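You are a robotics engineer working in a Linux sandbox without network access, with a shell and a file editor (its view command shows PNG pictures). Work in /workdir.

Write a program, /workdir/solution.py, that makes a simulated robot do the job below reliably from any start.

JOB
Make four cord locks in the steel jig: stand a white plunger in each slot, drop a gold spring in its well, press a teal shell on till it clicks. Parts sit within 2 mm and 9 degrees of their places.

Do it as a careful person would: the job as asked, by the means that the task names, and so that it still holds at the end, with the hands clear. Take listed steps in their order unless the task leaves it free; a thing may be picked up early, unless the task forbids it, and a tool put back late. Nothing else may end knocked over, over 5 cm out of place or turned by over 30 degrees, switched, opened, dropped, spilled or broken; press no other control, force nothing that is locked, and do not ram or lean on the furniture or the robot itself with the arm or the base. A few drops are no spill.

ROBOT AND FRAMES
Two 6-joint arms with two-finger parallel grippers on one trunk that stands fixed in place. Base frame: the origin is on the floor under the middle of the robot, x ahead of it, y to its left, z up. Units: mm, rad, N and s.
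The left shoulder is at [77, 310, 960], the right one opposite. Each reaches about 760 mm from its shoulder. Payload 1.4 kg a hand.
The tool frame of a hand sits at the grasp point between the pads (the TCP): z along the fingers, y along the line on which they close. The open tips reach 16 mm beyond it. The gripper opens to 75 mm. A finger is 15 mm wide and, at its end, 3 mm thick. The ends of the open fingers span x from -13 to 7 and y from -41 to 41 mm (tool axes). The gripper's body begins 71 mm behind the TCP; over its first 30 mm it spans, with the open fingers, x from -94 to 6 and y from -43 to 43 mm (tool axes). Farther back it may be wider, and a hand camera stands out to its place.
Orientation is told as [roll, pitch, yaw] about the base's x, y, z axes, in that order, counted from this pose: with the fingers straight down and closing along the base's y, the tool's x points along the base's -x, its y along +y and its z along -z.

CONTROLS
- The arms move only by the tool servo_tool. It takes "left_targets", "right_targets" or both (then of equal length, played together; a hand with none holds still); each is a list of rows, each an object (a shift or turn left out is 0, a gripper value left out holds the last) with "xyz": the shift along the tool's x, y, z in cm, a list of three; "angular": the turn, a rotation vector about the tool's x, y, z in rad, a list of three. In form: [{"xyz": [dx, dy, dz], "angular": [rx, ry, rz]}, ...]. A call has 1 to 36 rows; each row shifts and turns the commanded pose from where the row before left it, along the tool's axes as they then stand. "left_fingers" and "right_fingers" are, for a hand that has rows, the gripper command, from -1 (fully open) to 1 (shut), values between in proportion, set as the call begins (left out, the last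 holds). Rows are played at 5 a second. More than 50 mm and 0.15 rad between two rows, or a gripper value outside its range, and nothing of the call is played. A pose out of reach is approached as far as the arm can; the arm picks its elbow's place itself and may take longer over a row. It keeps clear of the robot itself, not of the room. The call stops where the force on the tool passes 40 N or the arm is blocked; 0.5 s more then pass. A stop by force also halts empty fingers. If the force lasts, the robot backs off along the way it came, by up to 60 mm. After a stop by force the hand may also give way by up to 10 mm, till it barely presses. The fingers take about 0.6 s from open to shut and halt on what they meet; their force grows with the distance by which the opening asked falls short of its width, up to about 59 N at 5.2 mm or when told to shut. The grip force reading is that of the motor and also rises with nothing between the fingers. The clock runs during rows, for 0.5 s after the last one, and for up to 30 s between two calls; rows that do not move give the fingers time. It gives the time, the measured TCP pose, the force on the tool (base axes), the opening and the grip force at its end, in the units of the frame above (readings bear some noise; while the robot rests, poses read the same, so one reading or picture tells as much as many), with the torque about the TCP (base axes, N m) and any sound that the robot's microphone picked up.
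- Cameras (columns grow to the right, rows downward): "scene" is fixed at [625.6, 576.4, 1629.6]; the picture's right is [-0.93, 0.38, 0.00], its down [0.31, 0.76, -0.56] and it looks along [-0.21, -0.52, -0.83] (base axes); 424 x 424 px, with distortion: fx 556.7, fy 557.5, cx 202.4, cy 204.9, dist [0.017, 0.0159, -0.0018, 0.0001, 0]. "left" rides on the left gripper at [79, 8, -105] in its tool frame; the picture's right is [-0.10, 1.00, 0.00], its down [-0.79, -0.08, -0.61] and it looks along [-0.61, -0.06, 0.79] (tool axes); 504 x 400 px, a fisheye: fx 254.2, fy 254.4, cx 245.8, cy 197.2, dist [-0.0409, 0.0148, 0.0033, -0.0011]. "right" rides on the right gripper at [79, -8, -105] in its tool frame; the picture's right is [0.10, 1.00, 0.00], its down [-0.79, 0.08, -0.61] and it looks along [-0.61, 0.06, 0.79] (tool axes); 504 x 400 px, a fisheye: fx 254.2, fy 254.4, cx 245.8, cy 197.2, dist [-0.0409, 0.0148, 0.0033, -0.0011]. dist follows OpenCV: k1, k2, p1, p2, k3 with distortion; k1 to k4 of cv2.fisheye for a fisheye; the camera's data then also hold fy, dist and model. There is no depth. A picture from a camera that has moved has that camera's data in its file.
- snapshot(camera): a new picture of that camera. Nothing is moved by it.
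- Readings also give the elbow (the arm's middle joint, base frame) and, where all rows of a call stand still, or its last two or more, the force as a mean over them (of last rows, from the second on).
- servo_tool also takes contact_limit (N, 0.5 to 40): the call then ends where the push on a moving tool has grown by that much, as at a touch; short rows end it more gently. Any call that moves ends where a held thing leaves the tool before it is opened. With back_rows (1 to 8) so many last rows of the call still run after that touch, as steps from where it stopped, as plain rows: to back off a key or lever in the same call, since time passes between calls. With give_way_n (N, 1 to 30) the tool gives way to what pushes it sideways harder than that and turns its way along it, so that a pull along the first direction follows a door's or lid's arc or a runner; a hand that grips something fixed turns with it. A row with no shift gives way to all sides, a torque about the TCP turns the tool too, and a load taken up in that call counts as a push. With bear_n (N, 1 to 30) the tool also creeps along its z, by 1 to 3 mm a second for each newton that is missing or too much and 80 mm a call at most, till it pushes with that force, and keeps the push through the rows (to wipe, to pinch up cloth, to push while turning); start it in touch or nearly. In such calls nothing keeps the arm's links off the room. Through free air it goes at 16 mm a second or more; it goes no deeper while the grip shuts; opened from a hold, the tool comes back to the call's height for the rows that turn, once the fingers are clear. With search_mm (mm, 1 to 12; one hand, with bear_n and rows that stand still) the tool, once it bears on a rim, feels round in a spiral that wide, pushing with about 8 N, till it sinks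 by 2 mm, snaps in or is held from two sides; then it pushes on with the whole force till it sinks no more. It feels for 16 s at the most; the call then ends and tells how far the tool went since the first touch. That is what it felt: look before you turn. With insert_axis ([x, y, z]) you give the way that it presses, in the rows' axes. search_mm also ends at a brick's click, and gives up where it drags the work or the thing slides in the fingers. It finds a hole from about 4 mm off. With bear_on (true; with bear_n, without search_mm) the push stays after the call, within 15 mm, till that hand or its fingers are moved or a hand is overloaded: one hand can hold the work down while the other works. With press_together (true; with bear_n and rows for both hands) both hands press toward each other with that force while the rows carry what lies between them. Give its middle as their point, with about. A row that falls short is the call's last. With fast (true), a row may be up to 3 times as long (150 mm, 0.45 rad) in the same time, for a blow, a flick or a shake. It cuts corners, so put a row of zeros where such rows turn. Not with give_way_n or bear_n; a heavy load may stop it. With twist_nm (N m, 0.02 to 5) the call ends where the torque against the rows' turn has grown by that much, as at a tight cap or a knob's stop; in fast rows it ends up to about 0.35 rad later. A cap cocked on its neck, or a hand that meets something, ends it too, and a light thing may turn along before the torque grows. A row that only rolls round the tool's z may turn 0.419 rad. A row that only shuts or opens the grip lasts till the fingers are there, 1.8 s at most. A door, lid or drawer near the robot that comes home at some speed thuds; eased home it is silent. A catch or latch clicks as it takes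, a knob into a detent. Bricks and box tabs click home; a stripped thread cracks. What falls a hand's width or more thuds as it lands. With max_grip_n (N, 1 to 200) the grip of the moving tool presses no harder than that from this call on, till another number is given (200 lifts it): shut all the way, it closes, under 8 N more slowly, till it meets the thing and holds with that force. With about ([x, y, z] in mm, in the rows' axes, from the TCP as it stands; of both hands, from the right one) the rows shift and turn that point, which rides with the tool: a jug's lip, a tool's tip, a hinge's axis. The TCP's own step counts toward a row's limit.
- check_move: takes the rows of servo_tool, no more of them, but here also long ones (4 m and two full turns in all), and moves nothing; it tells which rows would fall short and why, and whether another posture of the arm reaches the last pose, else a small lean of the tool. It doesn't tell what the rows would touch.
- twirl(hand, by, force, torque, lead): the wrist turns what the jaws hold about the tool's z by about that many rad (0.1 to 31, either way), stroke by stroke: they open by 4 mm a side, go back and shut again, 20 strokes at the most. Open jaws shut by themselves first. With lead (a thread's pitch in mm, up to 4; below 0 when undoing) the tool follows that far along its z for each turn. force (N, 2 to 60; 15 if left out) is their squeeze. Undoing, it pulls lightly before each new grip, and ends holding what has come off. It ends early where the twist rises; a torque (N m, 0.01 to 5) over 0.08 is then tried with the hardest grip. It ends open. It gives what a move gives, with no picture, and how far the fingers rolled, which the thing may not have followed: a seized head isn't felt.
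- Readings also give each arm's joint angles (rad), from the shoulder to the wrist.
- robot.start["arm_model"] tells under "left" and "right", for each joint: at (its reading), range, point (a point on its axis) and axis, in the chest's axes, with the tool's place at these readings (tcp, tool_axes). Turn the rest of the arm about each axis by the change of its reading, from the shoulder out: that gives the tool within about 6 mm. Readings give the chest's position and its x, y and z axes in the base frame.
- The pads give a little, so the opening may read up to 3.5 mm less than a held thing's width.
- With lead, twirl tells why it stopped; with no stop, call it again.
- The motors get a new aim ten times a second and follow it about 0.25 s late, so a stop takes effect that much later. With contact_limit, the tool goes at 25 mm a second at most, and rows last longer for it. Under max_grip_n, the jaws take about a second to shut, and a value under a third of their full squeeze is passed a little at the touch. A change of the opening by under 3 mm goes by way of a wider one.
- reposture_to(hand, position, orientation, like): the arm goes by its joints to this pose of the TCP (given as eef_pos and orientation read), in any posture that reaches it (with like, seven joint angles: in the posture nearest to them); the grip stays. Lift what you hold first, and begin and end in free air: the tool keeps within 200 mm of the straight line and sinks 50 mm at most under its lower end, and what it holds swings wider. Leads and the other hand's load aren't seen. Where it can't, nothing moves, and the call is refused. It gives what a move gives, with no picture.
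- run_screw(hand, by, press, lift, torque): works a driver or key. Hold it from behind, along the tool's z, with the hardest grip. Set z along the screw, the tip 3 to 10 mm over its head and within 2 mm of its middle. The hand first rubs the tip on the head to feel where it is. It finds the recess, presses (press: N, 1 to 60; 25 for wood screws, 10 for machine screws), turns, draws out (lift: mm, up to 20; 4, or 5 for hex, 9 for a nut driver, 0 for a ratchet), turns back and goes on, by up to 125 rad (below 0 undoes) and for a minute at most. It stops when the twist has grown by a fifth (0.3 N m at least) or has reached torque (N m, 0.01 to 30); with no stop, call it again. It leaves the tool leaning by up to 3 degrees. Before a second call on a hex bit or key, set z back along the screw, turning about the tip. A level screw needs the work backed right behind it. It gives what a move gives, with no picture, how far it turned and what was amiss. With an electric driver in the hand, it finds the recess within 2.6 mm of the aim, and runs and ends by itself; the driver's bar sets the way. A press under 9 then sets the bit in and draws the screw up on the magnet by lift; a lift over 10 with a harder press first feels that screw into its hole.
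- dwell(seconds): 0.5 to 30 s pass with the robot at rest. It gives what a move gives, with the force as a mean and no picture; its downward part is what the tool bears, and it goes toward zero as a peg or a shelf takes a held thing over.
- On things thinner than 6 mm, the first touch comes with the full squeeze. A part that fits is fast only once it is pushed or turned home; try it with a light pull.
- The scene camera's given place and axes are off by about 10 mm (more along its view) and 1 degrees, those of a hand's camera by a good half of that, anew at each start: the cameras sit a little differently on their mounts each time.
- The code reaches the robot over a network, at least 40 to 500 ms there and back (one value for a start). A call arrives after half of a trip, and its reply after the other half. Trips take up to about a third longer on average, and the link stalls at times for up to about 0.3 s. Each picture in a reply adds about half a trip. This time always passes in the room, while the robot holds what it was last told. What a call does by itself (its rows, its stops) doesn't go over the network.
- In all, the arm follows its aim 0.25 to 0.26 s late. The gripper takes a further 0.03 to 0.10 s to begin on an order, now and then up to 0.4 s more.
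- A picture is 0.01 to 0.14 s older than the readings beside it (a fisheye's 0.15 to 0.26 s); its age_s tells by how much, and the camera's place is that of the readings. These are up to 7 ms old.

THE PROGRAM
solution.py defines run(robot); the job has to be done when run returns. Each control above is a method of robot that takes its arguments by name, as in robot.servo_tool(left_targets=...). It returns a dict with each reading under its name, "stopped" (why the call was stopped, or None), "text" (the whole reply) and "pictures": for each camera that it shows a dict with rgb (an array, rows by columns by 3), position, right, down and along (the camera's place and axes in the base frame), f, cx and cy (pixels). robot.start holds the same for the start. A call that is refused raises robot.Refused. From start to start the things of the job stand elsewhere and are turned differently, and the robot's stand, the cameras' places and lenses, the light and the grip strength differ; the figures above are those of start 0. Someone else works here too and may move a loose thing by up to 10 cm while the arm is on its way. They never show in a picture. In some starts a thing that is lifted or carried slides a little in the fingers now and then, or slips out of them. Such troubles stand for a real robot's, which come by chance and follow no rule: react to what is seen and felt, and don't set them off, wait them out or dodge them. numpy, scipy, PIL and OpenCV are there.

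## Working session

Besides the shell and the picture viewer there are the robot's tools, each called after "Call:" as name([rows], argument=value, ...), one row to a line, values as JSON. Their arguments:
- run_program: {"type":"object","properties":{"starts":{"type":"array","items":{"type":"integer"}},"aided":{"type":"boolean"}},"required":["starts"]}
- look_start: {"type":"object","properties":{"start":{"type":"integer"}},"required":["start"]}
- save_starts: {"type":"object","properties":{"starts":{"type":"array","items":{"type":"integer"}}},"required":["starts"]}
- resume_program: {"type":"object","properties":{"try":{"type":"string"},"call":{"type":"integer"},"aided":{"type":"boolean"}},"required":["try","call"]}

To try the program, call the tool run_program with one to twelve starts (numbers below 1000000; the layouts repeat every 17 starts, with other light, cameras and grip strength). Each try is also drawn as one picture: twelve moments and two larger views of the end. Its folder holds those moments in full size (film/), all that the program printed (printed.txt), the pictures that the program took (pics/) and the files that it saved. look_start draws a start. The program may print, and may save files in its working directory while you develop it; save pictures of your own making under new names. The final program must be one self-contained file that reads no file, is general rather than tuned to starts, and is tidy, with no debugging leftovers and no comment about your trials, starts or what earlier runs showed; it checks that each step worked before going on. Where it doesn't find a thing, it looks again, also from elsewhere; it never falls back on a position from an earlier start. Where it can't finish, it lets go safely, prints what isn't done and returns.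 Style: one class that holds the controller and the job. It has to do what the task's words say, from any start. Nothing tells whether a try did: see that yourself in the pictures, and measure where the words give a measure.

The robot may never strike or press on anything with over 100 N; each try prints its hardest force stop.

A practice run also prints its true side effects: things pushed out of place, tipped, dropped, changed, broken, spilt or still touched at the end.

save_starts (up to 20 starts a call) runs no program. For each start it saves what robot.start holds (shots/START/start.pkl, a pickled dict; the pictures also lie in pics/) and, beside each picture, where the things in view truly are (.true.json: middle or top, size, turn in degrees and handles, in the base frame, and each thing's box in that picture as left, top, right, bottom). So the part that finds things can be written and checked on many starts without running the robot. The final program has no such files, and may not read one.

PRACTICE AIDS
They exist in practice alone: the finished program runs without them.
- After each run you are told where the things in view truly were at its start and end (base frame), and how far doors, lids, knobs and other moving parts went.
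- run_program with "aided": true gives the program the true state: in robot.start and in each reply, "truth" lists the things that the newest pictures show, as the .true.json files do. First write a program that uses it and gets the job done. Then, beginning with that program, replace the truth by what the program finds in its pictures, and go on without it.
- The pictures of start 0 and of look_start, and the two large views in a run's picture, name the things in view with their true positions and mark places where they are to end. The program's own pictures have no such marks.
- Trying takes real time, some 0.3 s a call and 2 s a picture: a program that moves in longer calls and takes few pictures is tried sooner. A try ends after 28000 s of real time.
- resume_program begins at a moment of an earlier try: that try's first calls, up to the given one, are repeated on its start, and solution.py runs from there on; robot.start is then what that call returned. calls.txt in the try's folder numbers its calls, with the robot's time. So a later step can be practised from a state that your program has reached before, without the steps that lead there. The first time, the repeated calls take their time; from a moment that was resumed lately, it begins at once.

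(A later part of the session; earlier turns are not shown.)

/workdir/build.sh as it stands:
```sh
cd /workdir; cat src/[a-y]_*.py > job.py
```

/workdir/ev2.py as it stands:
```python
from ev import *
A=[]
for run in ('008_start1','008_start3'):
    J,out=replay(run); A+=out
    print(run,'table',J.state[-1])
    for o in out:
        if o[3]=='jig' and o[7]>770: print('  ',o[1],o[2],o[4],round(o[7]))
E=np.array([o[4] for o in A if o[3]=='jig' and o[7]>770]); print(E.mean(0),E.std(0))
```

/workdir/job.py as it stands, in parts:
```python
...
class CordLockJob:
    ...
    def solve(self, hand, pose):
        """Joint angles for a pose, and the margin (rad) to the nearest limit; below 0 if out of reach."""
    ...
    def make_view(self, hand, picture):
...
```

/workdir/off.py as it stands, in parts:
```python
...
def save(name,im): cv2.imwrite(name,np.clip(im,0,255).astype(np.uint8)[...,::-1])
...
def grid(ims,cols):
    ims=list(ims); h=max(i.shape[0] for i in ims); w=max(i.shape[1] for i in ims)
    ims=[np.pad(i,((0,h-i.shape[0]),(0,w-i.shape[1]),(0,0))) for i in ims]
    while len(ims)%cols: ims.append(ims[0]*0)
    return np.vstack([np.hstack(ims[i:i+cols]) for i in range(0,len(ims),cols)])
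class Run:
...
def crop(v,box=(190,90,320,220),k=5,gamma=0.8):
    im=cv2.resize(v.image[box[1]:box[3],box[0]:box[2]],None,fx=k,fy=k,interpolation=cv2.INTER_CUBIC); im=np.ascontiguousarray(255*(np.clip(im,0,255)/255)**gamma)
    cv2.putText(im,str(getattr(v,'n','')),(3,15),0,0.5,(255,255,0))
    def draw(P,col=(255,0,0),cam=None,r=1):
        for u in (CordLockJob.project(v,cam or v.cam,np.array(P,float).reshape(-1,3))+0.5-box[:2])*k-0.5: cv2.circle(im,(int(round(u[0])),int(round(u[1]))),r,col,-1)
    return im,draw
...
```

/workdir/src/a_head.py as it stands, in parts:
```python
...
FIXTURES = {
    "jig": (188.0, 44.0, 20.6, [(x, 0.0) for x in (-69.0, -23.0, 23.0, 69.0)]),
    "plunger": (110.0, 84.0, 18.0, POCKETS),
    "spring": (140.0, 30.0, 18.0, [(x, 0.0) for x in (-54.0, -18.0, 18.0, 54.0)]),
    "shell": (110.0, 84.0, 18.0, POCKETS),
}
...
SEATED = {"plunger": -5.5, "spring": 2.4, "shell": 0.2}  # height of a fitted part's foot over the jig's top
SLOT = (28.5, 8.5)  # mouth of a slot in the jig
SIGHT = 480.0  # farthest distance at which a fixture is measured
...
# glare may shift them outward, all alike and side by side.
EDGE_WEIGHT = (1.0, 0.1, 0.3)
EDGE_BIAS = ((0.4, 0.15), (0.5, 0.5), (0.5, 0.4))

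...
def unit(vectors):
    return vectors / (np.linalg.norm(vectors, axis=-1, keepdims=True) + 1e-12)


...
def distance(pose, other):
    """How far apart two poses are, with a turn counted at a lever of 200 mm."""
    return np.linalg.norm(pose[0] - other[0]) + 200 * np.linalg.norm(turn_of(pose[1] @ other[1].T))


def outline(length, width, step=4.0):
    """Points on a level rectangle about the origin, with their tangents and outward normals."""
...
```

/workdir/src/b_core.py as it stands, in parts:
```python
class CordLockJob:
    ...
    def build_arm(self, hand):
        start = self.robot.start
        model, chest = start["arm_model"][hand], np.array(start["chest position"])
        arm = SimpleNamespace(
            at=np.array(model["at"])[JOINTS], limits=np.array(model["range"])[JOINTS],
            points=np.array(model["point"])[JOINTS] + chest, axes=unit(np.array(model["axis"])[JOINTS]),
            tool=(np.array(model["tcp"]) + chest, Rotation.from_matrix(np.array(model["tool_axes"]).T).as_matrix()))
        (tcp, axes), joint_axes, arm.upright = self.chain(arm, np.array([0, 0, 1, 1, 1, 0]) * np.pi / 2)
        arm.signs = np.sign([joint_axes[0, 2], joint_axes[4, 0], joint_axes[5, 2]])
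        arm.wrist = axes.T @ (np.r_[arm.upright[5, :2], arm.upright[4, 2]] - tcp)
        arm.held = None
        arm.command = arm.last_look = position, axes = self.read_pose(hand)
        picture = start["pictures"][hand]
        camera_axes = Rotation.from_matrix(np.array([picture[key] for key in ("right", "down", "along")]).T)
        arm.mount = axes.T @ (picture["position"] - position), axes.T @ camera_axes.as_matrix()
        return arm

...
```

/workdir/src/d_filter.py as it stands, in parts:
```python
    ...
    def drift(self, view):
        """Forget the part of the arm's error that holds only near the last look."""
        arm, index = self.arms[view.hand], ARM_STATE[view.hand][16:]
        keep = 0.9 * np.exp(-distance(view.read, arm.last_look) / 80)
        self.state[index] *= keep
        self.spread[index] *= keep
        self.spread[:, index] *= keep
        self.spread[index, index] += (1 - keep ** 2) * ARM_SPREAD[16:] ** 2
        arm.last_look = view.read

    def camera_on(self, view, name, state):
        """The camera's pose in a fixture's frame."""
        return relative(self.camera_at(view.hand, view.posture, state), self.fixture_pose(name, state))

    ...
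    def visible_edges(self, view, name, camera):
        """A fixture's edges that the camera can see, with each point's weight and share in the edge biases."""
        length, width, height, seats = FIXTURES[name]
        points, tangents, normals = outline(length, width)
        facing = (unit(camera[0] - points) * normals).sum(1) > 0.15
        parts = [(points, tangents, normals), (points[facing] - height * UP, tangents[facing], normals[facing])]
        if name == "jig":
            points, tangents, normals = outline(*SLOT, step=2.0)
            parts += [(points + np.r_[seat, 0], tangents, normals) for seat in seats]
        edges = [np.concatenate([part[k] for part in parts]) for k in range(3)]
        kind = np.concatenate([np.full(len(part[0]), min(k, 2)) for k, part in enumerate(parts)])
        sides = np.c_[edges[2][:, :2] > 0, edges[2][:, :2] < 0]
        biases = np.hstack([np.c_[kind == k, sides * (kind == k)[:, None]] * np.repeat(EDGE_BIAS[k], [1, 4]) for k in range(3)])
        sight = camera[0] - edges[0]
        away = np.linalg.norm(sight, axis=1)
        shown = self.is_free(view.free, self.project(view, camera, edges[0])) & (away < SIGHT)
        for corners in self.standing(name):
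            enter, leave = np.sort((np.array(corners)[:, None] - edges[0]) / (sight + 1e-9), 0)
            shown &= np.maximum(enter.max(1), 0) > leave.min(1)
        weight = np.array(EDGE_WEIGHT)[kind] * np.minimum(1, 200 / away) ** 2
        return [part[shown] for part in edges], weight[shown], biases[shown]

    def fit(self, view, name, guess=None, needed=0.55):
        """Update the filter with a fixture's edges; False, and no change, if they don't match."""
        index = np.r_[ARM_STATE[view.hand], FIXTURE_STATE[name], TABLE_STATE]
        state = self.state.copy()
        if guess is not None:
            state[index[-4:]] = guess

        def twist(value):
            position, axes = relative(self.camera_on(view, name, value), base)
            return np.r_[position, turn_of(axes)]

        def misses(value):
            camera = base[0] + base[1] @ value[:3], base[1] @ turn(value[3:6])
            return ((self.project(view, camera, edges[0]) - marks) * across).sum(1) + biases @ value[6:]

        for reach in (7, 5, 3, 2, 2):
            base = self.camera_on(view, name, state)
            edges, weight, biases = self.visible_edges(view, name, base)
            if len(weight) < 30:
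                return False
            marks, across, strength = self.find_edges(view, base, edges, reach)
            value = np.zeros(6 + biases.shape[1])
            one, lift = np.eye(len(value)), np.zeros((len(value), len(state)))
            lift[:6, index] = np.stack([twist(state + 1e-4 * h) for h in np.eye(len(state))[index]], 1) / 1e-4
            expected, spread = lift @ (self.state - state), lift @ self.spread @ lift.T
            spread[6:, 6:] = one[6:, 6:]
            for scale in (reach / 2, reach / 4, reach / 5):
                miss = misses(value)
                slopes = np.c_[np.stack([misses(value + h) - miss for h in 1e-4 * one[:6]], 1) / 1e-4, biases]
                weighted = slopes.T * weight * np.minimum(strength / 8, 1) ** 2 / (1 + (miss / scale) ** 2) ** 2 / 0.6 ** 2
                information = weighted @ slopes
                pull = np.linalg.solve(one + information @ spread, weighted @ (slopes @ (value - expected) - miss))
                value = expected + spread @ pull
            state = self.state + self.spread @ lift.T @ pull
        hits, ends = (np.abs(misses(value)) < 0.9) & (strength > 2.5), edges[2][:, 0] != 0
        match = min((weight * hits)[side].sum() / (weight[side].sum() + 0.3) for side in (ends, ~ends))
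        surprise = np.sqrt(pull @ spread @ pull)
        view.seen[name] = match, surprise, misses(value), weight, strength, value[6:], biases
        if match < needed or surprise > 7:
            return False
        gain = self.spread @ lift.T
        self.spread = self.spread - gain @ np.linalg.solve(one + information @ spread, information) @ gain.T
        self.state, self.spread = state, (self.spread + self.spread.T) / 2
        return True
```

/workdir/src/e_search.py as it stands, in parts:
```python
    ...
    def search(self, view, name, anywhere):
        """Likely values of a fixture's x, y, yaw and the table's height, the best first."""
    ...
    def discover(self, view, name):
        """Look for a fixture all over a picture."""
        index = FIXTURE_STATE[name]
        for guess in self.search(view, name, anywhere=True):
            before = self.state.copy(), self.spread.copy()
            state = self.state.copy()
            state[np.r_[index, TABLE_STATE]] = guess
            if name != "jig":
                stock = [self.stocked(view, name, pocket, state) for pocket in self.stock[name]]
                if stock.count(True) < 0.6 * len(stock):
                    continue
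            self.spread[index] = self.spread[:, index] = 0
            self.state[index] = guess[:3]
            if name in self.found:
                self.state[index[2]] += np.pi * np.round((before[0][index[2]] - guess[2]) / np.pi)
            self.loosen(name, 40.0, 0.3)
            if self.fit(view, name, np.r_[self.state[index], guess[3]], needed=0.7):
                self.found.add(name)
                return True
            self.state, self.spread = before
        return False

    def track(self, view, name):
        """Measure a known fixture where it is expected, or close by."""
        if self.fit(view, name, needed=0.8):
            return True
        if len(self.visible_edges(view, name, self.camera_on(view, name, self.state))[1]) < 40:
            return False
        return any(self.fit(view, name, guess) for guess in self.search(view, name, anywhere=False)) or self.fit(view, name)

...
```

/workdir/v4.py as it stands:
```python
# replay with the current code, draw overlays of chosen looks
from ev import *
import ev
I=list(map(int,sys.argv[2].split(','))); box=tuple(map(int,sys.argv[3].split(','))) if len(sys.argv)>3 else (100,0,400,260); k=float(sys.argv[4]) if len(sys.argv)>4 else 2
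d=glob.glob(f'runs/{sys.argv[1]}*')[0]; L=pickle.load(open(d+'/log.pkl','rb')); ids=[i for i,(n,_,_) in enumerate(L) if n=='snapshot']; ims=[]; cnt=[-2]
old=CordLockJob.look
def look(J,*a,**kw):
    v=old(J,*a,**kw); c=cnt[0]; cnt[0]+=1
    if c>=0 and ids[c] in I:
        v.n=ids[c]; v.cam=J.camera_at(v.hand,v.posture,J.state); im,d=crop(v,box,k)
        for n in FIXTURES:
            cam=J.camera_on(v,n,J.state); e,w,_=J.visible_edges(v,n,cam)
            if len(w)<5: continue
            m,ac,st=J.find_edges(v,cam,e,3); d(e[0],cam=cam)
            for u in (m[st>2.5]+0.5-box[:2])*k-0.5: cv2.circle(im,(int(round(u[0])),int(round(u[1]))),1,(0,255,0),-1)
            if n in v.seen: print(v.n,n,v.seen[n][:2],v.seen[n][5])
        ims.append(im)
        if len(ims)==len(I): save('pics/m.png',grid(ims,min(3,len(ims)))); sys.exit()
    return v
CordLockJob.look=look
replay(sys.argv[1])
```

View /workdir/pics/m.png

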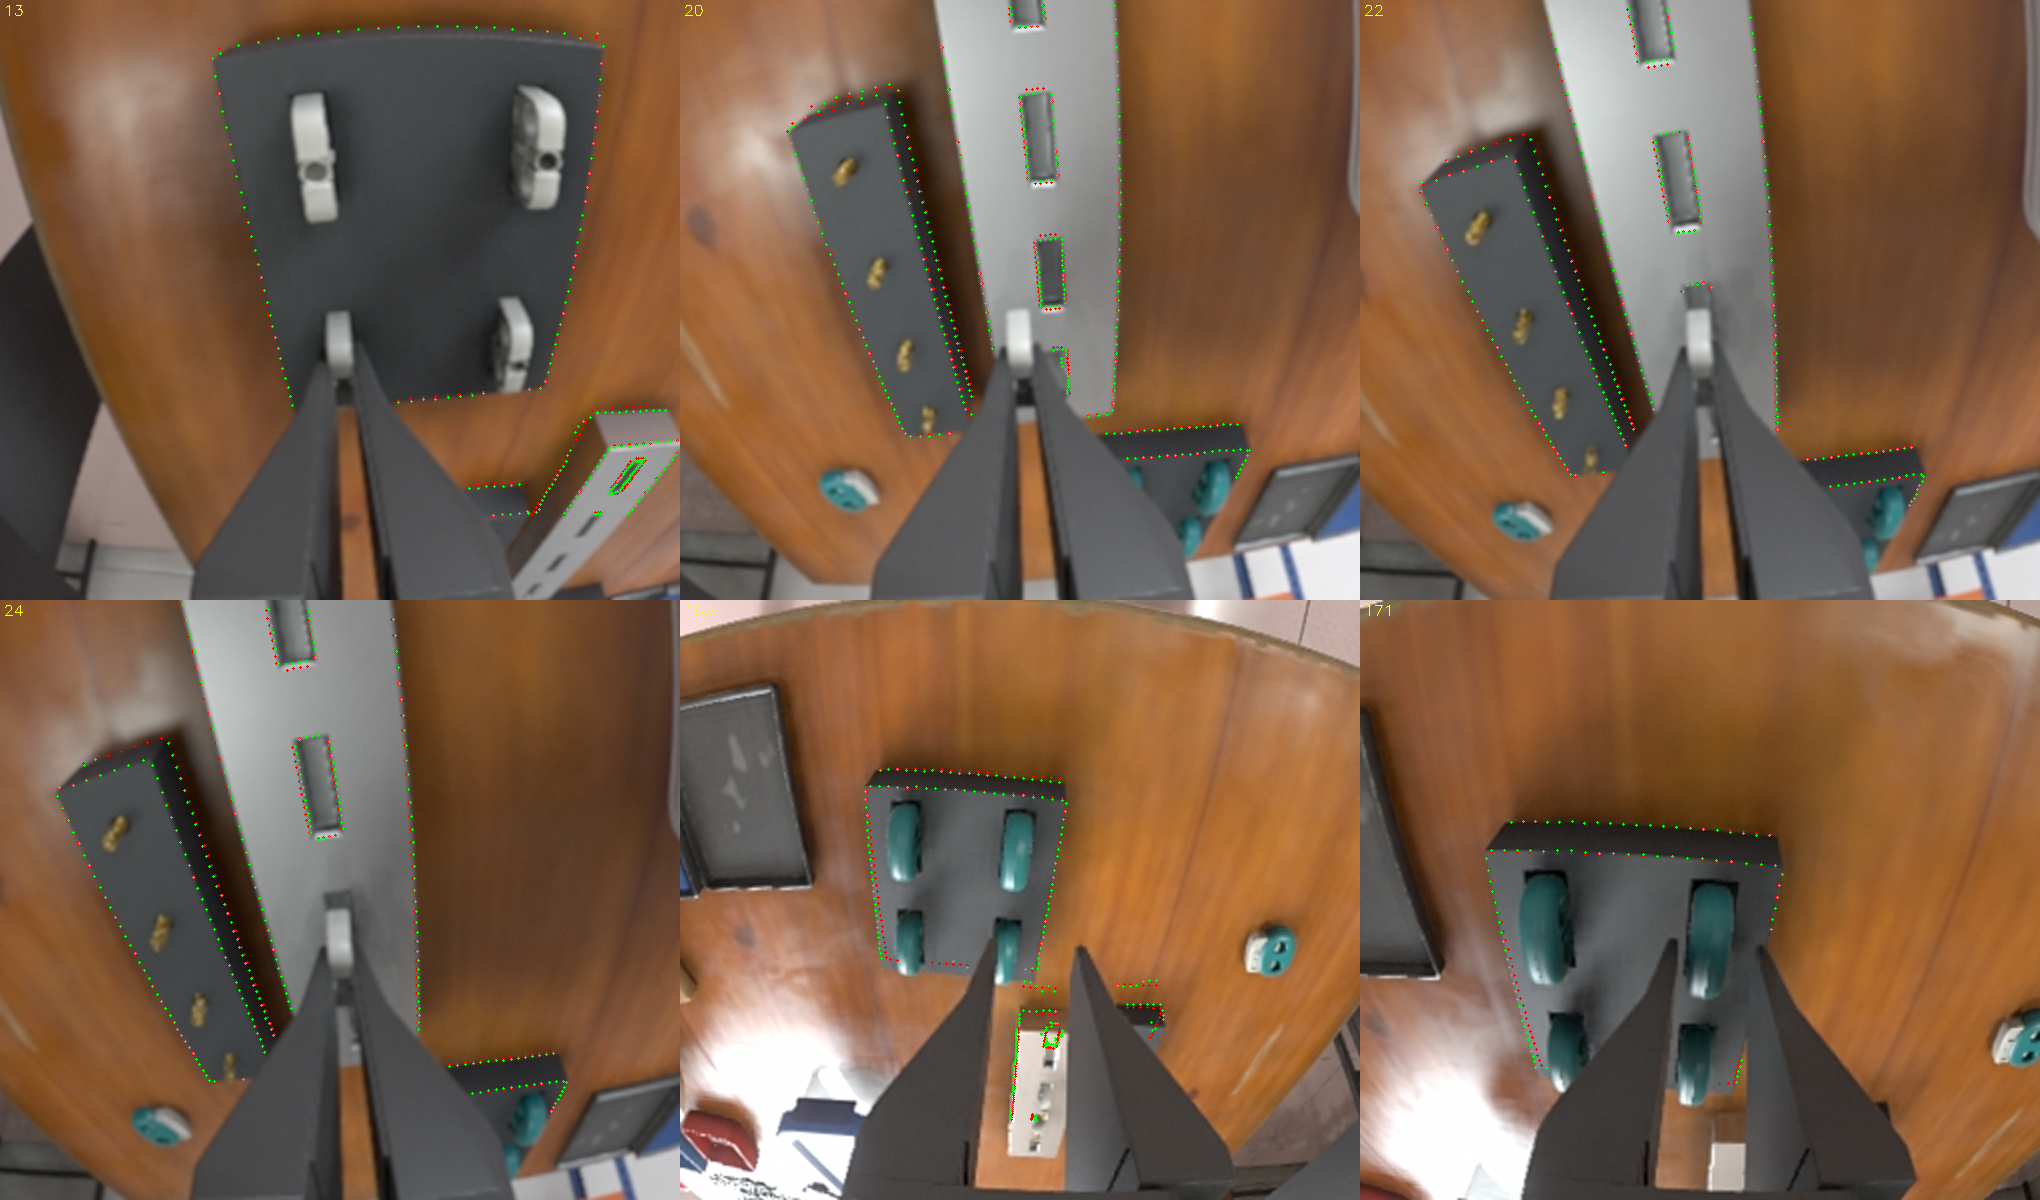

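```bash
cd /workdir && python3 - <<'E'
p='src/d_filter.py'; s=open(p).read()
s=s.replace('''    def fit(self, view, name, guess=None, needed=0.55):
        """Update the filter with a fixture's edges; False, and no change, if they don't match."""''','''    def fit(self, view, name, guess=None):
        """How well a fixture's edges match a picture, and the filter's state and spread that follow from them."""''')
s=s.replace('''            if len(weight) < 30:
                return False
''','''            if len(weight) < 30:
                return 0.0, None
''')
a=s.index('        if match < needed or surprise > 7:')
s=s[:a]+'''        gain = self.spread @ lift.T
        after = self.spread - gain @ np.linalg.solve(one + information @ spread, information) @ gain.T
        return match - 0.1 * max(0.0, surprise - 4), (state, (after + after.T) / 2)

    def accept(self, fit, needed):
        if fit[0] >= needed:
            self.state, self.spread = fit[1]
        return fit[0] >= needed

'''
open(p,'w').write(s)
p='src/e_search.py'; s=open(p).read()
s=s.replace("if self.fit(view, name, np.r_[self.state[index], guess[3]], needed=0.7):","if self.accept(self.fit(view, name, np.r_[self.state[index], guess[3]]), 0.7):")
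a=s.index('    def track')
s=s[:a]+'''    def track(self, view, name, first):
        """Measure a known fixture where it is expected; the first in a picture is also sought close by."""
        fits = [self.fit(view, name)]
        if first and fits[0][0] < 0.85:
            fits += [self.fit(view, name, guess) for guess in self.search(view, name, anywhere=False)]
        return self.accept(max(fits, key=lambda fit: fit[0]), 0.6 if first else 0.8)

    def look(self, hand, target=None, picture=None):
        """Take a picture with a hand's camera and measure the known fixtures in it, the target first."""
        view = self.make_view(hand, picture or self.robot.snapshot(camera=hand)["pictures"][hand])
        self.drift(view)
        shown = {name: self.visible_edges(view, name, self.camera_on(view, name, self.state))[1].sum() for name in self.found}
        view.matched = set()
        for name in sorted(shown, key=lambda name: (name != target, -shown[name])):
            if shown[name] > (4 if name == target else 12) and self.track(view, name, not view.matched):
                view.matched.add(name)
        view.matched |= {name for name in FIXTURES if name not in self.found and self.discover(view, name)}
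        return view

'''
open(p,'w').write(s)
p='src/a_head.py'; s=open(p).read()
s=s.replace("EDGE_BIAS = ((0.4, 0.15), (0.5, 0.5), (0.5, 0.4))","EDGE_BIAS = ((0.4, 0.15), (0.5, 0.5), (0.7, 0.9))").replace("SLOT = (28.5, 8.5)  # mouth of a slot in the jig","SLOT = (27.7, 7.7)  # a slot in the jig, halfway down its chamfer")
open(p,'w').write(s)
E
sh build.sh; python3 ev2.py | awk 'NR%2==1' | tail -45; python3 ev.py 008_start1 | cut -c1-220 | sed -n '4,12p;48,62p'
```

```text
008_start1 table 740.1490550526494
   55 plunger [-0.44  0.38 -0.49] 777
   59 plunger [-0.86 -0.99 -0.9 ] 773
   89 spring [-0.64  0.24 -0.8 ] 787
   101 spring [-0.4  -0.26 -0.96] 785
   105 spring [-0.76  0.38 -1.29] 783
   109 spring [-0.13 -0.15 -1.12] 779
   133 spring [-0.35  0.45 -0.15] 788
   144 spring [ 0.04  0.18 -0.19] 785
   148 spring [-0.43 -0.25 -0.8 ] 782
   152 spring [ 0.07  0.5  -0.58] 777
   189 shell [ 0.65 -0.68 -0.42] 798
   196 shell [ 0.77 -0.89 -1.3 ] 793
   200 shell [ 0.34 -0.37 -1.07] 784
   204 shell [ 0.88 -0.5  -1.92] 779
   208 shell [ 0.22 -0.29 -2.25] 777
   233 shell [0.51 0.05 0.28] 810
   249 shell [ 1.72 -1.13  0.86] 793
   253 shell [ 0.66 -0.25 -0.09] 784
   257 shell [ 0.43  0.08 -0.54] 779
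   261 shell [ 1.31 -0.41 -0.35] 778
008_start3 table 736.675354283704
   22 plunger [ 0.69 -0.94 -2.54] 774
   39 plunger [ 1.84 -0.94 -2.46] 773
   73 plunger [-0.51  0.08 -0.4 ] 775
   84 plunger [-0.11  0.36 -0.16] 773
   110 spring [-0.37  0.18 -1.48] 784
   128 spring [-0.18  0.27 -0.99] 784
   132 spring [-0.38  0.62 -1.24] 782
   136 spring [-0.15  0.36 -0.75] 777
   164 spring [-0.4  -0.39 -0.17] 785
   180 spring [-0.63 -0.43 -0.69] 785
   184 spring [-0.32 -0.72 -1.18] 783
   188 spring [-0.66 -0.44 -0.91] 778
   216 shell [-0.29  0.48 -1.31] 796
   226 shell [-0.53 -0.05 -0.97] 791
   230 shell [-0.32  0.91 -1.5 ] 784
   234 shell [ 0.26  0.23 -0.6 ] 775
   238 shell [-0.57  0.33 -1.17] 772
   274 shell [-0.22  0.82 -0.4 ] 809
   279 shell [-0.11  0.71 -0.92] 792
   282 shell [ 0.56  1.16 -0.16] 787
   288 shell [ 0.07  1.02 -0.5 ] 773
   292 shell [ 0.71  1.2  -1.34] 772
[ 0.07  0.01 -0.96] [0.65 0.59 0.77]
13 l {'plunger': (0.83, 1.1), 'jig': (0.9, 0.8)}  [ 0.33  0.68 -0.  ] plunger plunger err [-0.64  0.31 -0.5 ]
15 l {'plunger': (0.9, 1.5), 'jig': (0.9, 1.0)}  [ 0.02  0.42 -0.31] plunger plunger err [-0.06 -0.19 -0.79]
20 l {'jig': (0.54, 2.3), 'spring': (0.87, 3.1), 'shell': (0.92, 1.5)} {'jig'} [-0.71  0.87  0.3 ] 
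22 l {'jig': (0.46, 1.9), 'spring': (0.84, 1.0), 'shell': (0.93, 0.8)} {'jig'} [-0.67  0.68  0.29] 
24 l {'jig': (0.3, 2.2), 'spring': (0.81, 1.0), 'shell': (0.93, 0.5)} {'jig'} [-0.75  0.79  0.3 ] 
29 l {'jig': (0.3, 1.9), 'spring': (0.81, 0.8), 'shell': (0.88, 0.6)} {'jig'} [-0.62  0.8   0.1 ] 
31 l {'jig': (0.5, 1.5), 'spring': (0.84, 0.9)} {'jig'} [-0.63  0.63  0.24] 
35 l {'jig': (0.74, 2.2), 'spring': (0.82, 2.1)}  [-0.6   0.6  -0.46] 
39 l {'plunger': (0.96, 1.9), 'jig': (0.91, 0.6)}  [ 0.63 -0.31  0.13] 
150 l {'jig': (0.96, 1.7), 'spring': (0.98, 0.8), 'shell': (0.91, 0.8)}  [ 0.35 -0.17  0.29] spring jig err [-0.1  -0.48 -0.93]
152 l {'jig': (0.96, 1.6), 'spring': (0.98, 0.9), 'shell': (0.91, 0.6)}  [ 0.16 -0.45  0.15] spring jig err [ 0.07  0.5  -0.58]
155 l {'jig': (0.97, 1.9), 'spring': (0.98, 0.6), 'shell': (0.87, 0.5), 'plunger': (0.97, 0.2)}  [-0.1  -0.49 -0.38] 
160 r {'shell': (0.99, 2.0), 'jig': (0.12, 0.4)} {'jig'} [-0.16 -0.16  0.02] 
162 r {'shell': (0.99, 1.1)}  [-0.11 -0.29 -0.06] 
171 r {'shell': (0.99, 1.4)}  [-0.29  0.08  0.09] 
180 r {'shell': (0.99, 1.7)}  [-0.36 -0.21 -0.17] shell shell err [ 0.39 -1.44  0.  ]
182 r {'shell': (0.99, 1.5)}  [-0.27 -0.59 -0.47] shell shell err [ 0.12 -0.96 -0.32]
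187 r {'jig': (0.93, 1.9), 'spring': (0.67, 2.1), 'plunger': (0.95, 1.1)} {'spring'} [ 0.51 -0.06 -0.28] shell jig err [ 0.56 -0.44 -0.98]
189 r {'jig': (0.97, 0.9), 'spring': (0.6, 2.2)} {'spring'} [ 0.41  0.15 -0.26] shell jig err [ 0.65 -0.68 -0.42]
195 r {'jig': (0.98, 1.6), 'spring': (0.83, 2.5)}  [ 0.74  0.24 -0.78] shell jig err [ 1.46 -1.51 -1.23]
196 r {'jig': (0.98, 2.6), 'spring': (0.75, 1.6)} {'spring'} [ 0.3  -0.23 -0.72] shell jig err [ 0.77 -0.89 -1.3 ]
198 r {'jig': (0.96, 0.9), 'spring': (0.83, 1.1)}  [ 0.39 -0.15 -0.63] shell jig err [ 0.04 -0.05 -2.04]
200 r {'spring': (0.61, 1.6), 'jig': (0.93, 1.9)}  [ 0.67 -0.16 -0.7 ] shell jig err [ 0.34 -0.37 -1.07]
202 r {'spring': (0.54, 1.2), 'jig': (0.95, 0.8)} {'spring'} [ 0.51 -0.2  -0.52] shell jig err [ 0.39 -0.39 -1.44]
```

```bash
cd /workdir && python3 v4.py 008_start1 20,22,29,53,55,35 190,0,310,220 4.5
```

```text
20 jig (np.float64(0.5362503609358263), np.float64(2.269615296179644)) [-0.21  0.   -0.03 -0.06  0.01  0.    0.    0.    0.    0.    0.04 -0.38 -0.02  0.08  0.38]
20 spring (np.float64(0.8748127336902691), np.float64(3.08275417678347)) [-0.44 -0.17 -0.   -0.12  0.13 -0.06 -0.01  0.    0.   -0.05  0.    0.    0.    0.    0.  ]
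20 shell (np.float64(0.9185369568158592), np.float64(1.4930837193481201)) [ 0.86  0.23  0.    0.    0.09 -0.19 -0.19  0.    0.    0.    0.    0.    0.    0.    0.  ]
22 jig (np.float64(0.4615384615384617), np.float64(1.869580111904007)) [ 0.7   0.    0.06  0.    0.2   0.    0.    0.    0.    0.    0.43  0.01  0.2  -0.09  0.43]
22 spring (np.float64(0.8435944064182958), np.float64(1.0026024526970723)) [-0.26 -0.06 -0.07 -0.06  0.09 -0.14 -0.02  0.    0.   -0.12  0.    0.    0.    0.    0.  ]
22 shell (np.float64(0.9334729613456803), np.float64(0.7861988672631374)) [ 0.55  0.08  0.    0.    0.12 -0.11 -0.11  0.    0.    0.    0.    0.    0.    0.    0.  ]
29 jig (np.float64(0.3), np.float64(1.8775876302112506)) [ 1.15  0.    0.13  0.    0.3   0.    0.    0.    0.    0.    0.54  0.04  0.28 -0.04  0.42]
29 spring (np.float64(0.8126594082688225), np.float64(0.8489002144697821)) [-0.2  -0.09 -0.01  0.04 -0.01 -0.16 -0.03  0.    0.   -0.12  0.    0.    0.    0.    0.  ]
29 shell (np.float64(0.8795250090161748), np.float64(0.6235640376718103)) [ 0.32 -0.02  0.    0.    0.14 -0.06 -0.06  0.    0.    0.    0.    0.    0.    0.    0.  ]
35 jig (np.float64(0.7405355157113396), np.float64(2.185287453814557)) [ 1.26  0.    0.15  0.09  0.23  0.    0.    0.    0.    0.    0.15 -0.3   0.31 -0.54  0.73]
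35 spring (np.float64(0.8174069198418464), np.float64(2.1108623337368817)) [-0.49 -0.24  0.27 -0.04 -0.17 -0.13  0.01  0.    0.   -0.13  0.    0.    0.    0.    0.  ]
53 jig (np.float64(0.9205298013245031), np.float64(1.6360059466780965)) [ 0.55  0.11  0.06  0.    0.03 -0.04 -0.04  0.    0.    0.    0.28 -0.07  0.01 -0.01  0.43]
53 spring (np.float64(0.964924230505644), np.float64(1.0327764367839063)) [-0.22  0.12 -0.2  -0.02  0.02 -0.18 -0.11  0.    0.   -0.08  0.    0.    0.    0.    0.  ]
55 jig (np.float64(0.9205298013245031), np.float64(1.851496312502821)) [ 0.77 -0.03  0.07  0.    0.25 -0.12 -0.12  0.    0.    0.    0.33 -0.17  0.16 -0.01  0.44]
55 spring (np.float64(0.9625), np.float64(0.6894064477382272)) [-0.25  0.07 -0.19  0.    0.03 -0.19 -0.07  0.    0.   -0.12  0.    0.    0.    0.    0.  ]
```

View /workdir/pics/m.png

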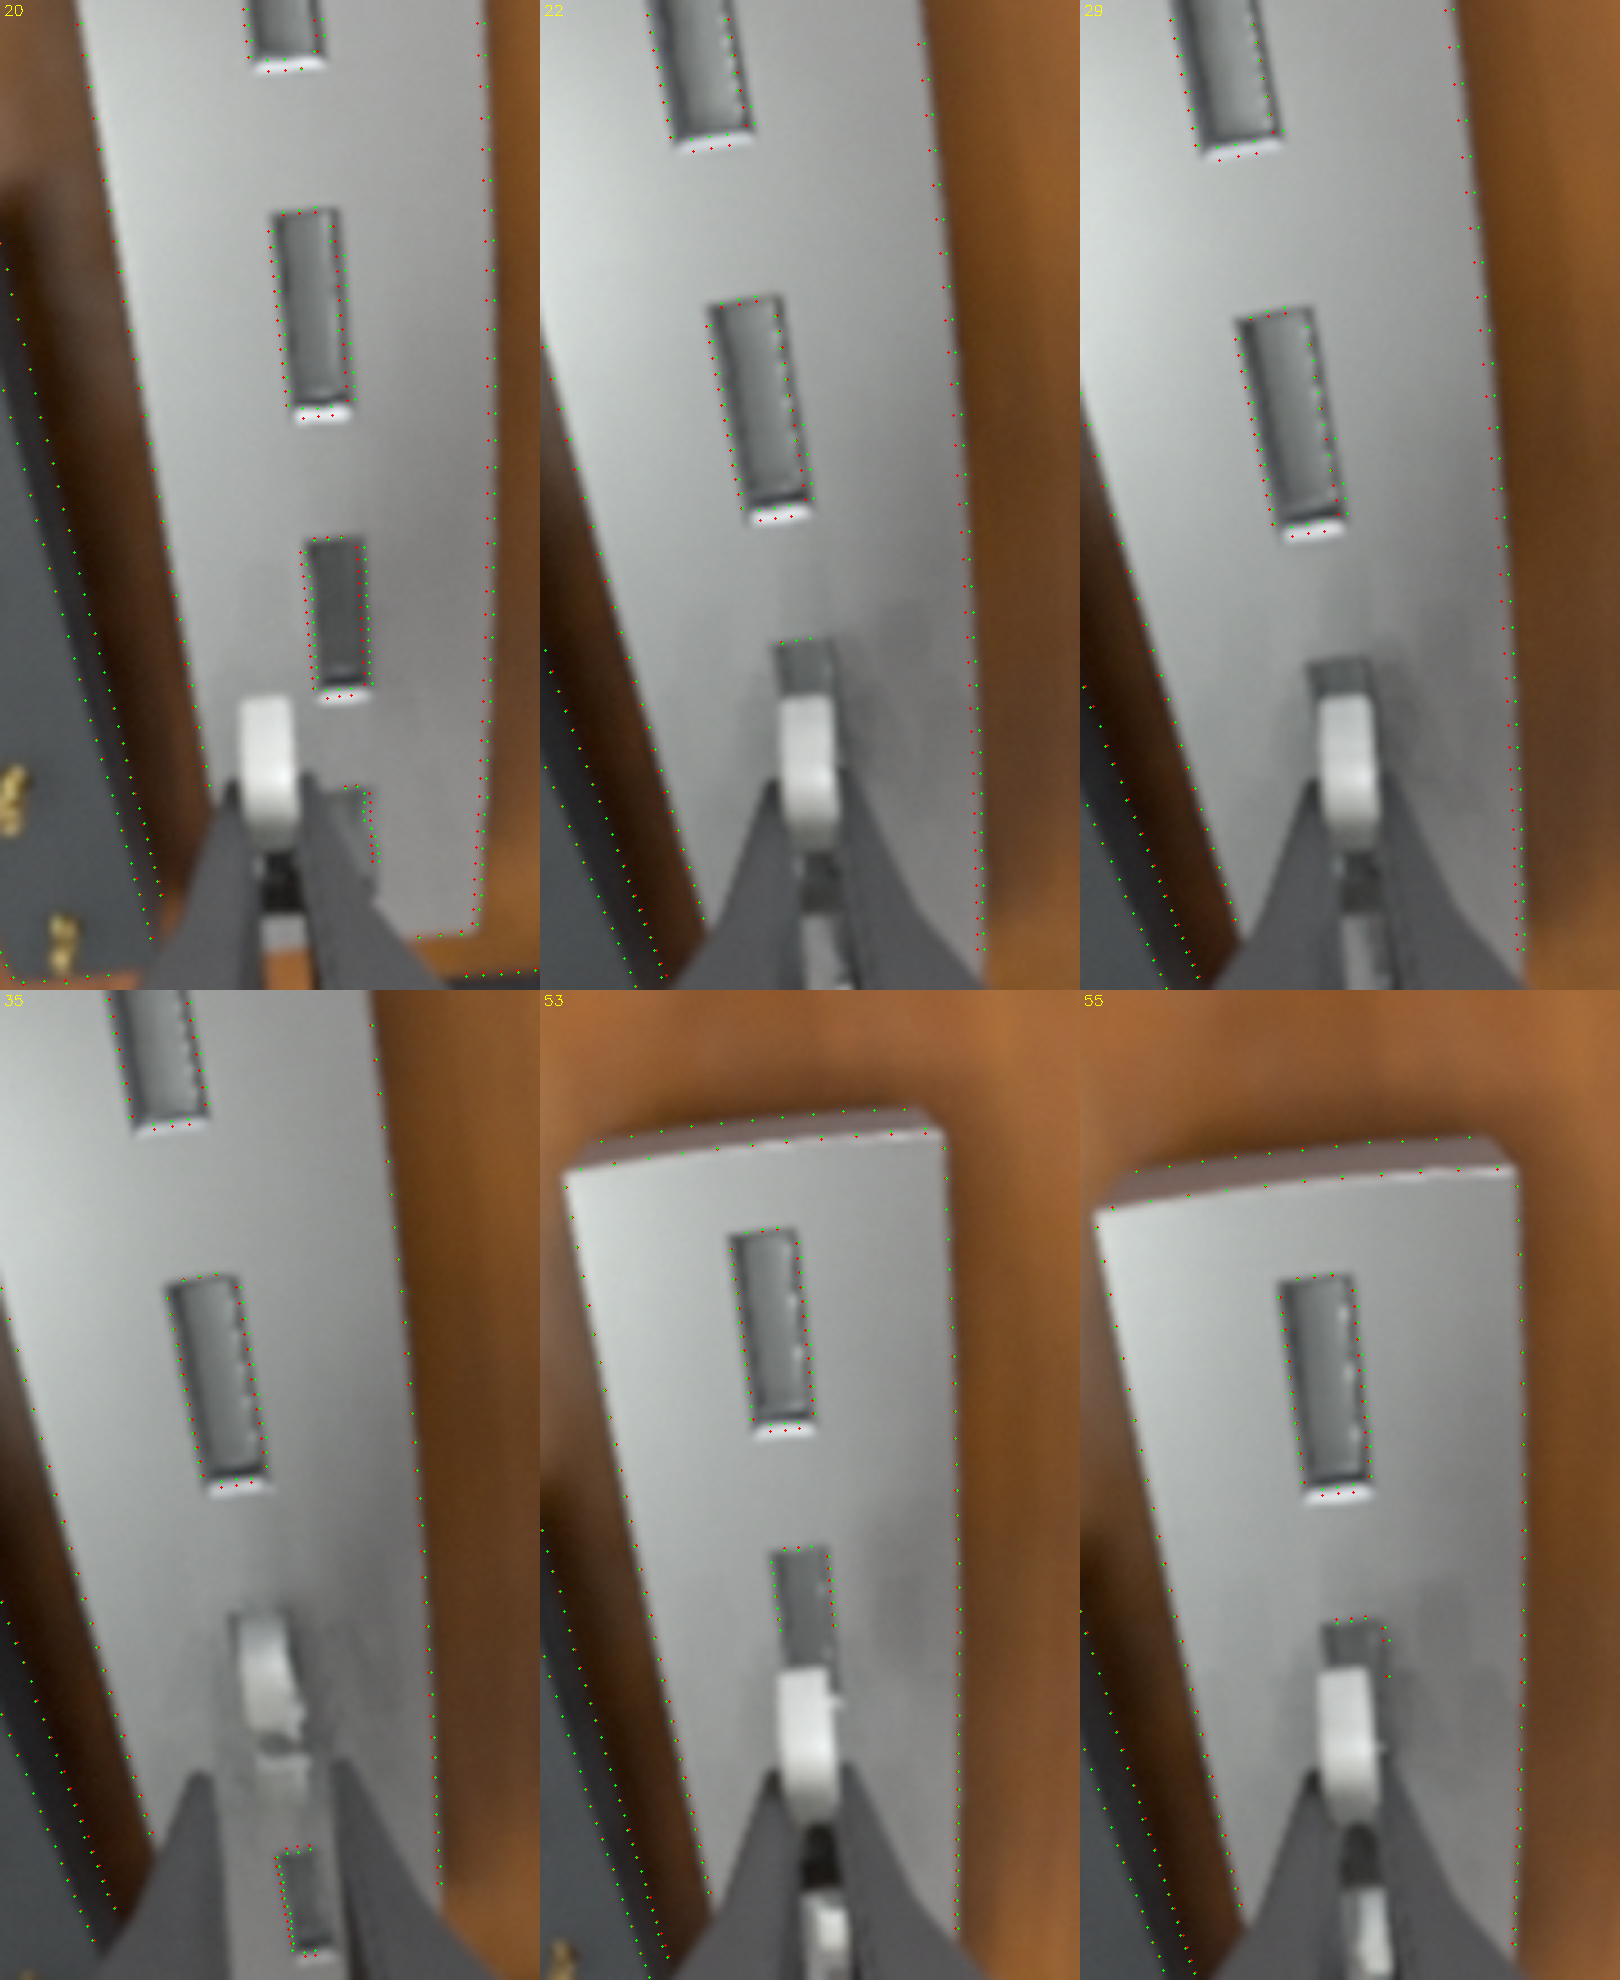

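```bash
cd /workdir && python3 - <<'E'
p='src/d_filter.py'; s=open(p).read()
s=s.replace('''            points, tangents, normals = outline(*SLOT, step=2.0)
            parts += [(points + np.r_[seat, 0], tangents, normals) for seat in seats]
''','''            points, tangents, normals = outline(*SLOT, step=2.0)
            for rim in (points + np.r_[seat, 0] for seat in seats):
                near = (unit(camera[0] - rim) * normals).sum(1) > 0.3
                parts.append((rim[near], tangents[near], normals[near]))
''')
s=s.replace('''        match = min((weight * hits)[side].sum() / (weight[side].sum() + 0.3) for side in (ends, ~ends))
''','''        credit = 0.25 * (name in view.followed)
        match = min(((weight * hits)[side].sum() + credit) / (weight[side].sum() + 0.3) for side in (ends, ~ends))
''')
s=s.replace('''        keep = 0.9 * np.exp(-distance(view.read, arm.last_look) / 80)
''','''        way = distance(view.read, arm.last_view.read) if arm.last_view else np.inf
        keep = 0.9 * np.exp(-way / 80)
''').replace('''        arm.last_look = view.read
''','''        view.followed, arm.last_view = arm.last_view.matched if way < 40 else set(), view
''')
open(p,'w').write(s)
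p='src/b_core.py'; s=open(p).read()
s=s.replace("arm.held = None\n        arm.command = arm.last_look = position","arm.held = arm.last_view = None\n        arm.command = position")
open(p,'w').write(s)
p='src/a_head.py'; s=open(p).read()
s=s.replace("EDGE_BIAS = ((0.4, 0.15), (0.5, 0.5), (0.7, 0.9))","EDGE_BIAS = ((0.4, 0.15), (0.5, 0.5), (0.5, 0.4))").replace("SLOT = (27.7, 7.7)  # a slot in the jig, halfway down its chamfer","SLOT = (28.5, 8.5)  # mouth of a slot in the jig").replace("(1.0, 0.1, 0.3)","(1.0, 0.1, 0.5)")
open(p,'w').write(s)
E
sh build.sh; python3 ev2.py | awk 'NR%2==1' | tail -45; python3 ev.py 008_start1 | cut -c1-220 | sed -n '4,12p'; python3 ev.py 008_start3 | cut -c1-220 | sed -n '1,22p'
```

```text
008_start1 table 739.7422143756834
   22 plunger [-3.21 -0.18  1.11] 778
   29 plunger [-3.15 -0.39  0.75] 775
   55 plunger [-0.49  0.35 -0.53] 776
   59 plunger [-0.92 -1.01 -0.91] 773
   89 spring [-0.62  0.26 -0.81] 787
   101 spring [-0.39 -0.23 -0.94] 785
   105 spring [-0.77  0.38 -1.25] 783
   109 spring [-0.15 -0.15 -1.08] 779
   133 spring [-0.39  0.51 -0.16] 788
   144 spring [ 0.02  0.25 -0.24] 785
   148 spring [-0.45 -0.19 -0.83] 782
   152 spring [ 0.04  0.56 -0.6 ] 777
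   235 shell [ 0.83 -0.56 -0.71] 795
   251 shell [ 1.52 -0.57 -0.27] 789
   255 shell [0.46 0.18 0.04] 781
   259 shell [ 1.09 -0.2  -0.49] 779
   263 shell [ 0.75 -0.41 -0.25] 777
   20 plunger [ 2.24  0.38 -4.28] 792
   31 plunger [ 1.18 -1.1  -3.21] 774
   73 plunger [-0.54  0.09 -0.48] 775
   84 plunger [-0.12  0.38 -0.27] 773
   110 spring [-0.37  0.24 -1.55] 783
   128 spring [-0.18  0.31 -1.06] 784
   132 spring [-0.38  0.66 -1.31] 782
   136 spring [-0.15  0.39 -0.82] 777
   164 spring [-0.46 -0.35 -0.15] 785
   180 spring [-0.68 -0.38 -0.69] 785
   184 spring [-0.35 -0.68 -1.19] 783
   188 spring [-0.7  -0.38 -0.91] 778
   216 shell [-0.5   0.37 -0.54] 796
   226 shell [-0.53 -0.05 -0.91] 791
   230 shell [-0.32  0.9  -1.43] 784
   234 shell [ 0.26  0.21 -0.54] 775
   238 shell [-0.58  0.31 -1.13] 772
   274 shell [-0.14  0.81 -0.4 ] 809
   279 shell [ 0.01  0.71 -0.96] 792
   282 shell [ 0.67  1.16 -0.19] 787
   286 shell [ 0.14  1.19 -1.09] 777
   290 shell [ 0.77  1.23 -0.73] 772
   294 shell [ 0.96  1.29 -1.96] 771
13 l {'plunger': (0.9, 1.2), 'jig': (0.9, 0.8)}  [ 0.34  0.71 -0.  ] plunger plunger err [-0.64  0.31 -0.5 ]
15 l {'plunger': (0.91, 1.4), 'jig': (0.87, 1.0)}  [ 0.03  0.43 -0.3 ] plunger plunger err [-0.04 -0.19 -0.77]
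20 l {'spring': (0.87, 3.2), 'jig': (0.95, 1.6), 'shell': (0.92, 1.5)}  [-0.72  0.85  0.15] plunger jig err [-2.18 -0.4   0.44]
22 l {'spring': (0.87, 1.2), 'jig': (0.98, 1.0), 'shell': (0.99, 0.7)}  [-0.66  0.62  0.28] plunger jig err [-3.21 -0.18  1.11]
24 l {'spring': (0.84, 1.1), 'jig': (0.98, 1.4), 'shell': (0.99, 0.5)}  [-0.79  0.67  0.24] plunger jig err [-3.14 -0.19  1.  ]
29 l {'spring': (0.85, 1.1), 'jig': (0.98, 1.1), 'shell': (0.88, 0.5)}  [-0.64  0.67  0.06] plunger jig err [-3.15 -0.39  0.75]
31 l {'spring': (0.78, 1.1), 'jig': (0.98, 1.7), 'shell': (0.93, 1.1)}  [-0.45  0.68  0.62] plunger jig err [-2.4  -0.18  0.62]
35 l {'spring': (0.85, 1.4), 'jig': (0.74, 2.1)} {'jig'} [-0.35  0.97  0.29] 
39 l {'plunger': (0.96, 2.1), 'jig': (0.85, 0.6)}  [ 0.71 -0.36  0.22] 
3 l {'plunger': (0.95, 1.2), 'jig': (0.96, 0.9)}  [0.1  0.2  0.03] 
5 l {'plunger': (0.95, 1.7), 'jig': (0.97, 0.4)}  [-0.09 -0.06  0.17] 
8 l {'plunger': (1.0, 0.9), 'jig': (0.74, 0.4)} {'jig'} [-0.13 -0.11  0.08] 
13 l {'plunger': (0.92, 1.0), 'jig': (0.75, 0.9)} {'jig'} [-0.22  0.04  0.15] plunger plunger err [-0.84 -0.54 -0.5 ]
15 l {'plunger': (1.0, 0.5), 'jig': (0.96, 0.7)}  [-0.09  0.09  0.01] plunger plunger err [ 0.11 -0.92 -0.65]
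20 l {'jig': (0.87, 1.2), 'spring': (0.95, 1.3)}  [-0.18 -0.02  0.03] plunger jig err [ 2.24  0.38 -4.28]
22 l {'jig': (0.98, 3.2), 'spring': (0.99, 1.5)}  [-0.94 -0.3   0.37] plunger jig err [ 0.73 -0.94 -2.79]
31 l {'jig': (0.98, 1.4), 'spring': (0.98, 1.0)}  [-0.5  -0.29  0.21] plunger jig err [ 1.18 -1.1  -3.21]
39 l {'jig': (0.31, 0.5), 'spring': (0.93, 1.0)} {'jig'} [-0.33 -0.12  0.01] 
41 l {'jig': (0.0, 0.9), 'spring': (0.98, 1.2)} {'jig'} [-0.33 -0.27  0.23] 
45 l {'jig': (0.95, 1.0), 'spring': (0.93, 1.0)}  [-0.19  0.07 -0.22] 
49 l {'plunger': (0.98, 2.1)}  [ 0.49 -0.35 -0.41] 
51 l {'plunger': (0.96, 1.6)}  [ 0.71 -0.4  -0.6 ] 
54 l {'plunger': (0.92, 0.7)}  [ 0.71 -0.32 -0.64] 
64 l {'plunger': (0.89, 0.9)}  [ 0.61 -0.12 -0.74] plunger plunger err [-1.02 -0.19 -0.5 ]
66 l {'plunger': (0.98, 0.9)}  [ 0.4   0.14 -0.69] plunger plunger err [-0.45 -0.53 -0.44]
71 l {'jig': (0.98, 1.2), 'spring': (0.95, 1.0)}  [0.59 0.37 0.39] plunger jig err [ 0.54  0.49 -0.21]
73 l {'jig': (1.0, 1.0), 'spring': (0.98, 0.7)}  [0.18 0.34 0.49] plunger jig err [-0.54  0.09 -0.48]
77 l {'jig': (0.92, 1.3), 'spring': (0.93, 0.4)}  [-0.09  0.06  0.33] plunger jig err [-0.64  0.32  0.29]
84 l {'jig': (0.87, 2.2), 'spring': (0.96, 0.3)}  [-0.47 -0.37  0.28] plunger jig err [-0.12  0.38 -0.27]
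86 l {'jig': (0.91, 1.5)}  [-0.25 -0.74  0.46] plunger jig err [-0.66  0.02 -0.88]
90 l {'jig': (1.0, 1.2)}  [-0.51 -0.38  0.27] 
```

```bash
cd /workdir && python3 - <<'E'
from off import *
ims=[]
for run,I in (('008_start1',(13,15,20,22,48,53)),('008_start3',(13,15,20,22,66,71))):
    R=Run(run)
    for i in I:
        v=R.view(i); im,d=crop(v,(225,130,275,210),6); ims.append(im)
        print(run,i,[(t['centre'],t['yaw'],t['tilt']) for t in v.truth if t['name']=='white plunger' and np.linalg.norm(np.array(t['centre'])-v.tool[0])<40],[(t['centre'],t['yaw']) for t in v.truth if t['name']=='steel jig'],v.tool[0])
save('pics/m.png',grid(ims,6))
E
```

```text
008_start1 13 [([283.0, 185.0, 762.0], -84.0, 1)] [([415.0, 40.0, 750.0], -90.0)] [284.01 193.78 774.45]
008_start1 15 [([283.0, 186.0, 776.0], -84.0, 1)] [([415.0, 40.0, 750.0], -90.0)] [283.59 194.32 788.32]
008_start1 20 [([404.0, 11.0, 792.0], -90.0, 1)] [([415.0, 40.0, 750.0], -90.0)] [403.69  18.86 805.91]
008_start1 22 [([414.0, 16.0, 777.0], -92.0, 1)] [([415.0, 40.0, 750.0], -90.0)] [413.44  25.57 791.72]
008_start1 48 [([324.0, 250.0, 775.0], -84.0, 0)] [([415.0, 40.0, 750.0], -90.0)] [324.69 254.51 791.02]
008_start1 53 [([414.0, 62.0, 792.0], -90.0, 1)] [([415.0, 40.0, 750.0], -90.0)] [414.98  66.02 807.36]
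008_start3 13 [([262.0, 231.0, 762.0], -111.0, 2)] [([365.0, 40.0, 750.0], -90.0)] [266.9  232.43 773.21]
008_start3 15 [([262.0, 230.0, 778.0], -111.0, 2)] [([365.0, 40.0, 750.0], -90.0)] [267.71 232.13 789.07]
008_start3 20 [([362.0, 17.0, 796.0], 90.0, 1)] [([365.0, 40.0, 750.0], -90.0)] [366.89  15.05 804.29]
008_start3 22 [([365.0, 17.0, 777.0], 89.0, 1)] [([365.0, 40.0, 750.0], -90.0)] [368.28  15.26 786.07]
008_start3 66 [([327.0, 271.0, 777.0], -110.0, 1)] [([365.0, 40.0, 750.0], -90.0)] [335.15 266.52 789.08]
008_start3 71 [([364.0, 64.0, 791.0], 90.0, 1)] [([365.0, 40.0, 750.0], -90.0)] [369.8  61.1 803. ]
```

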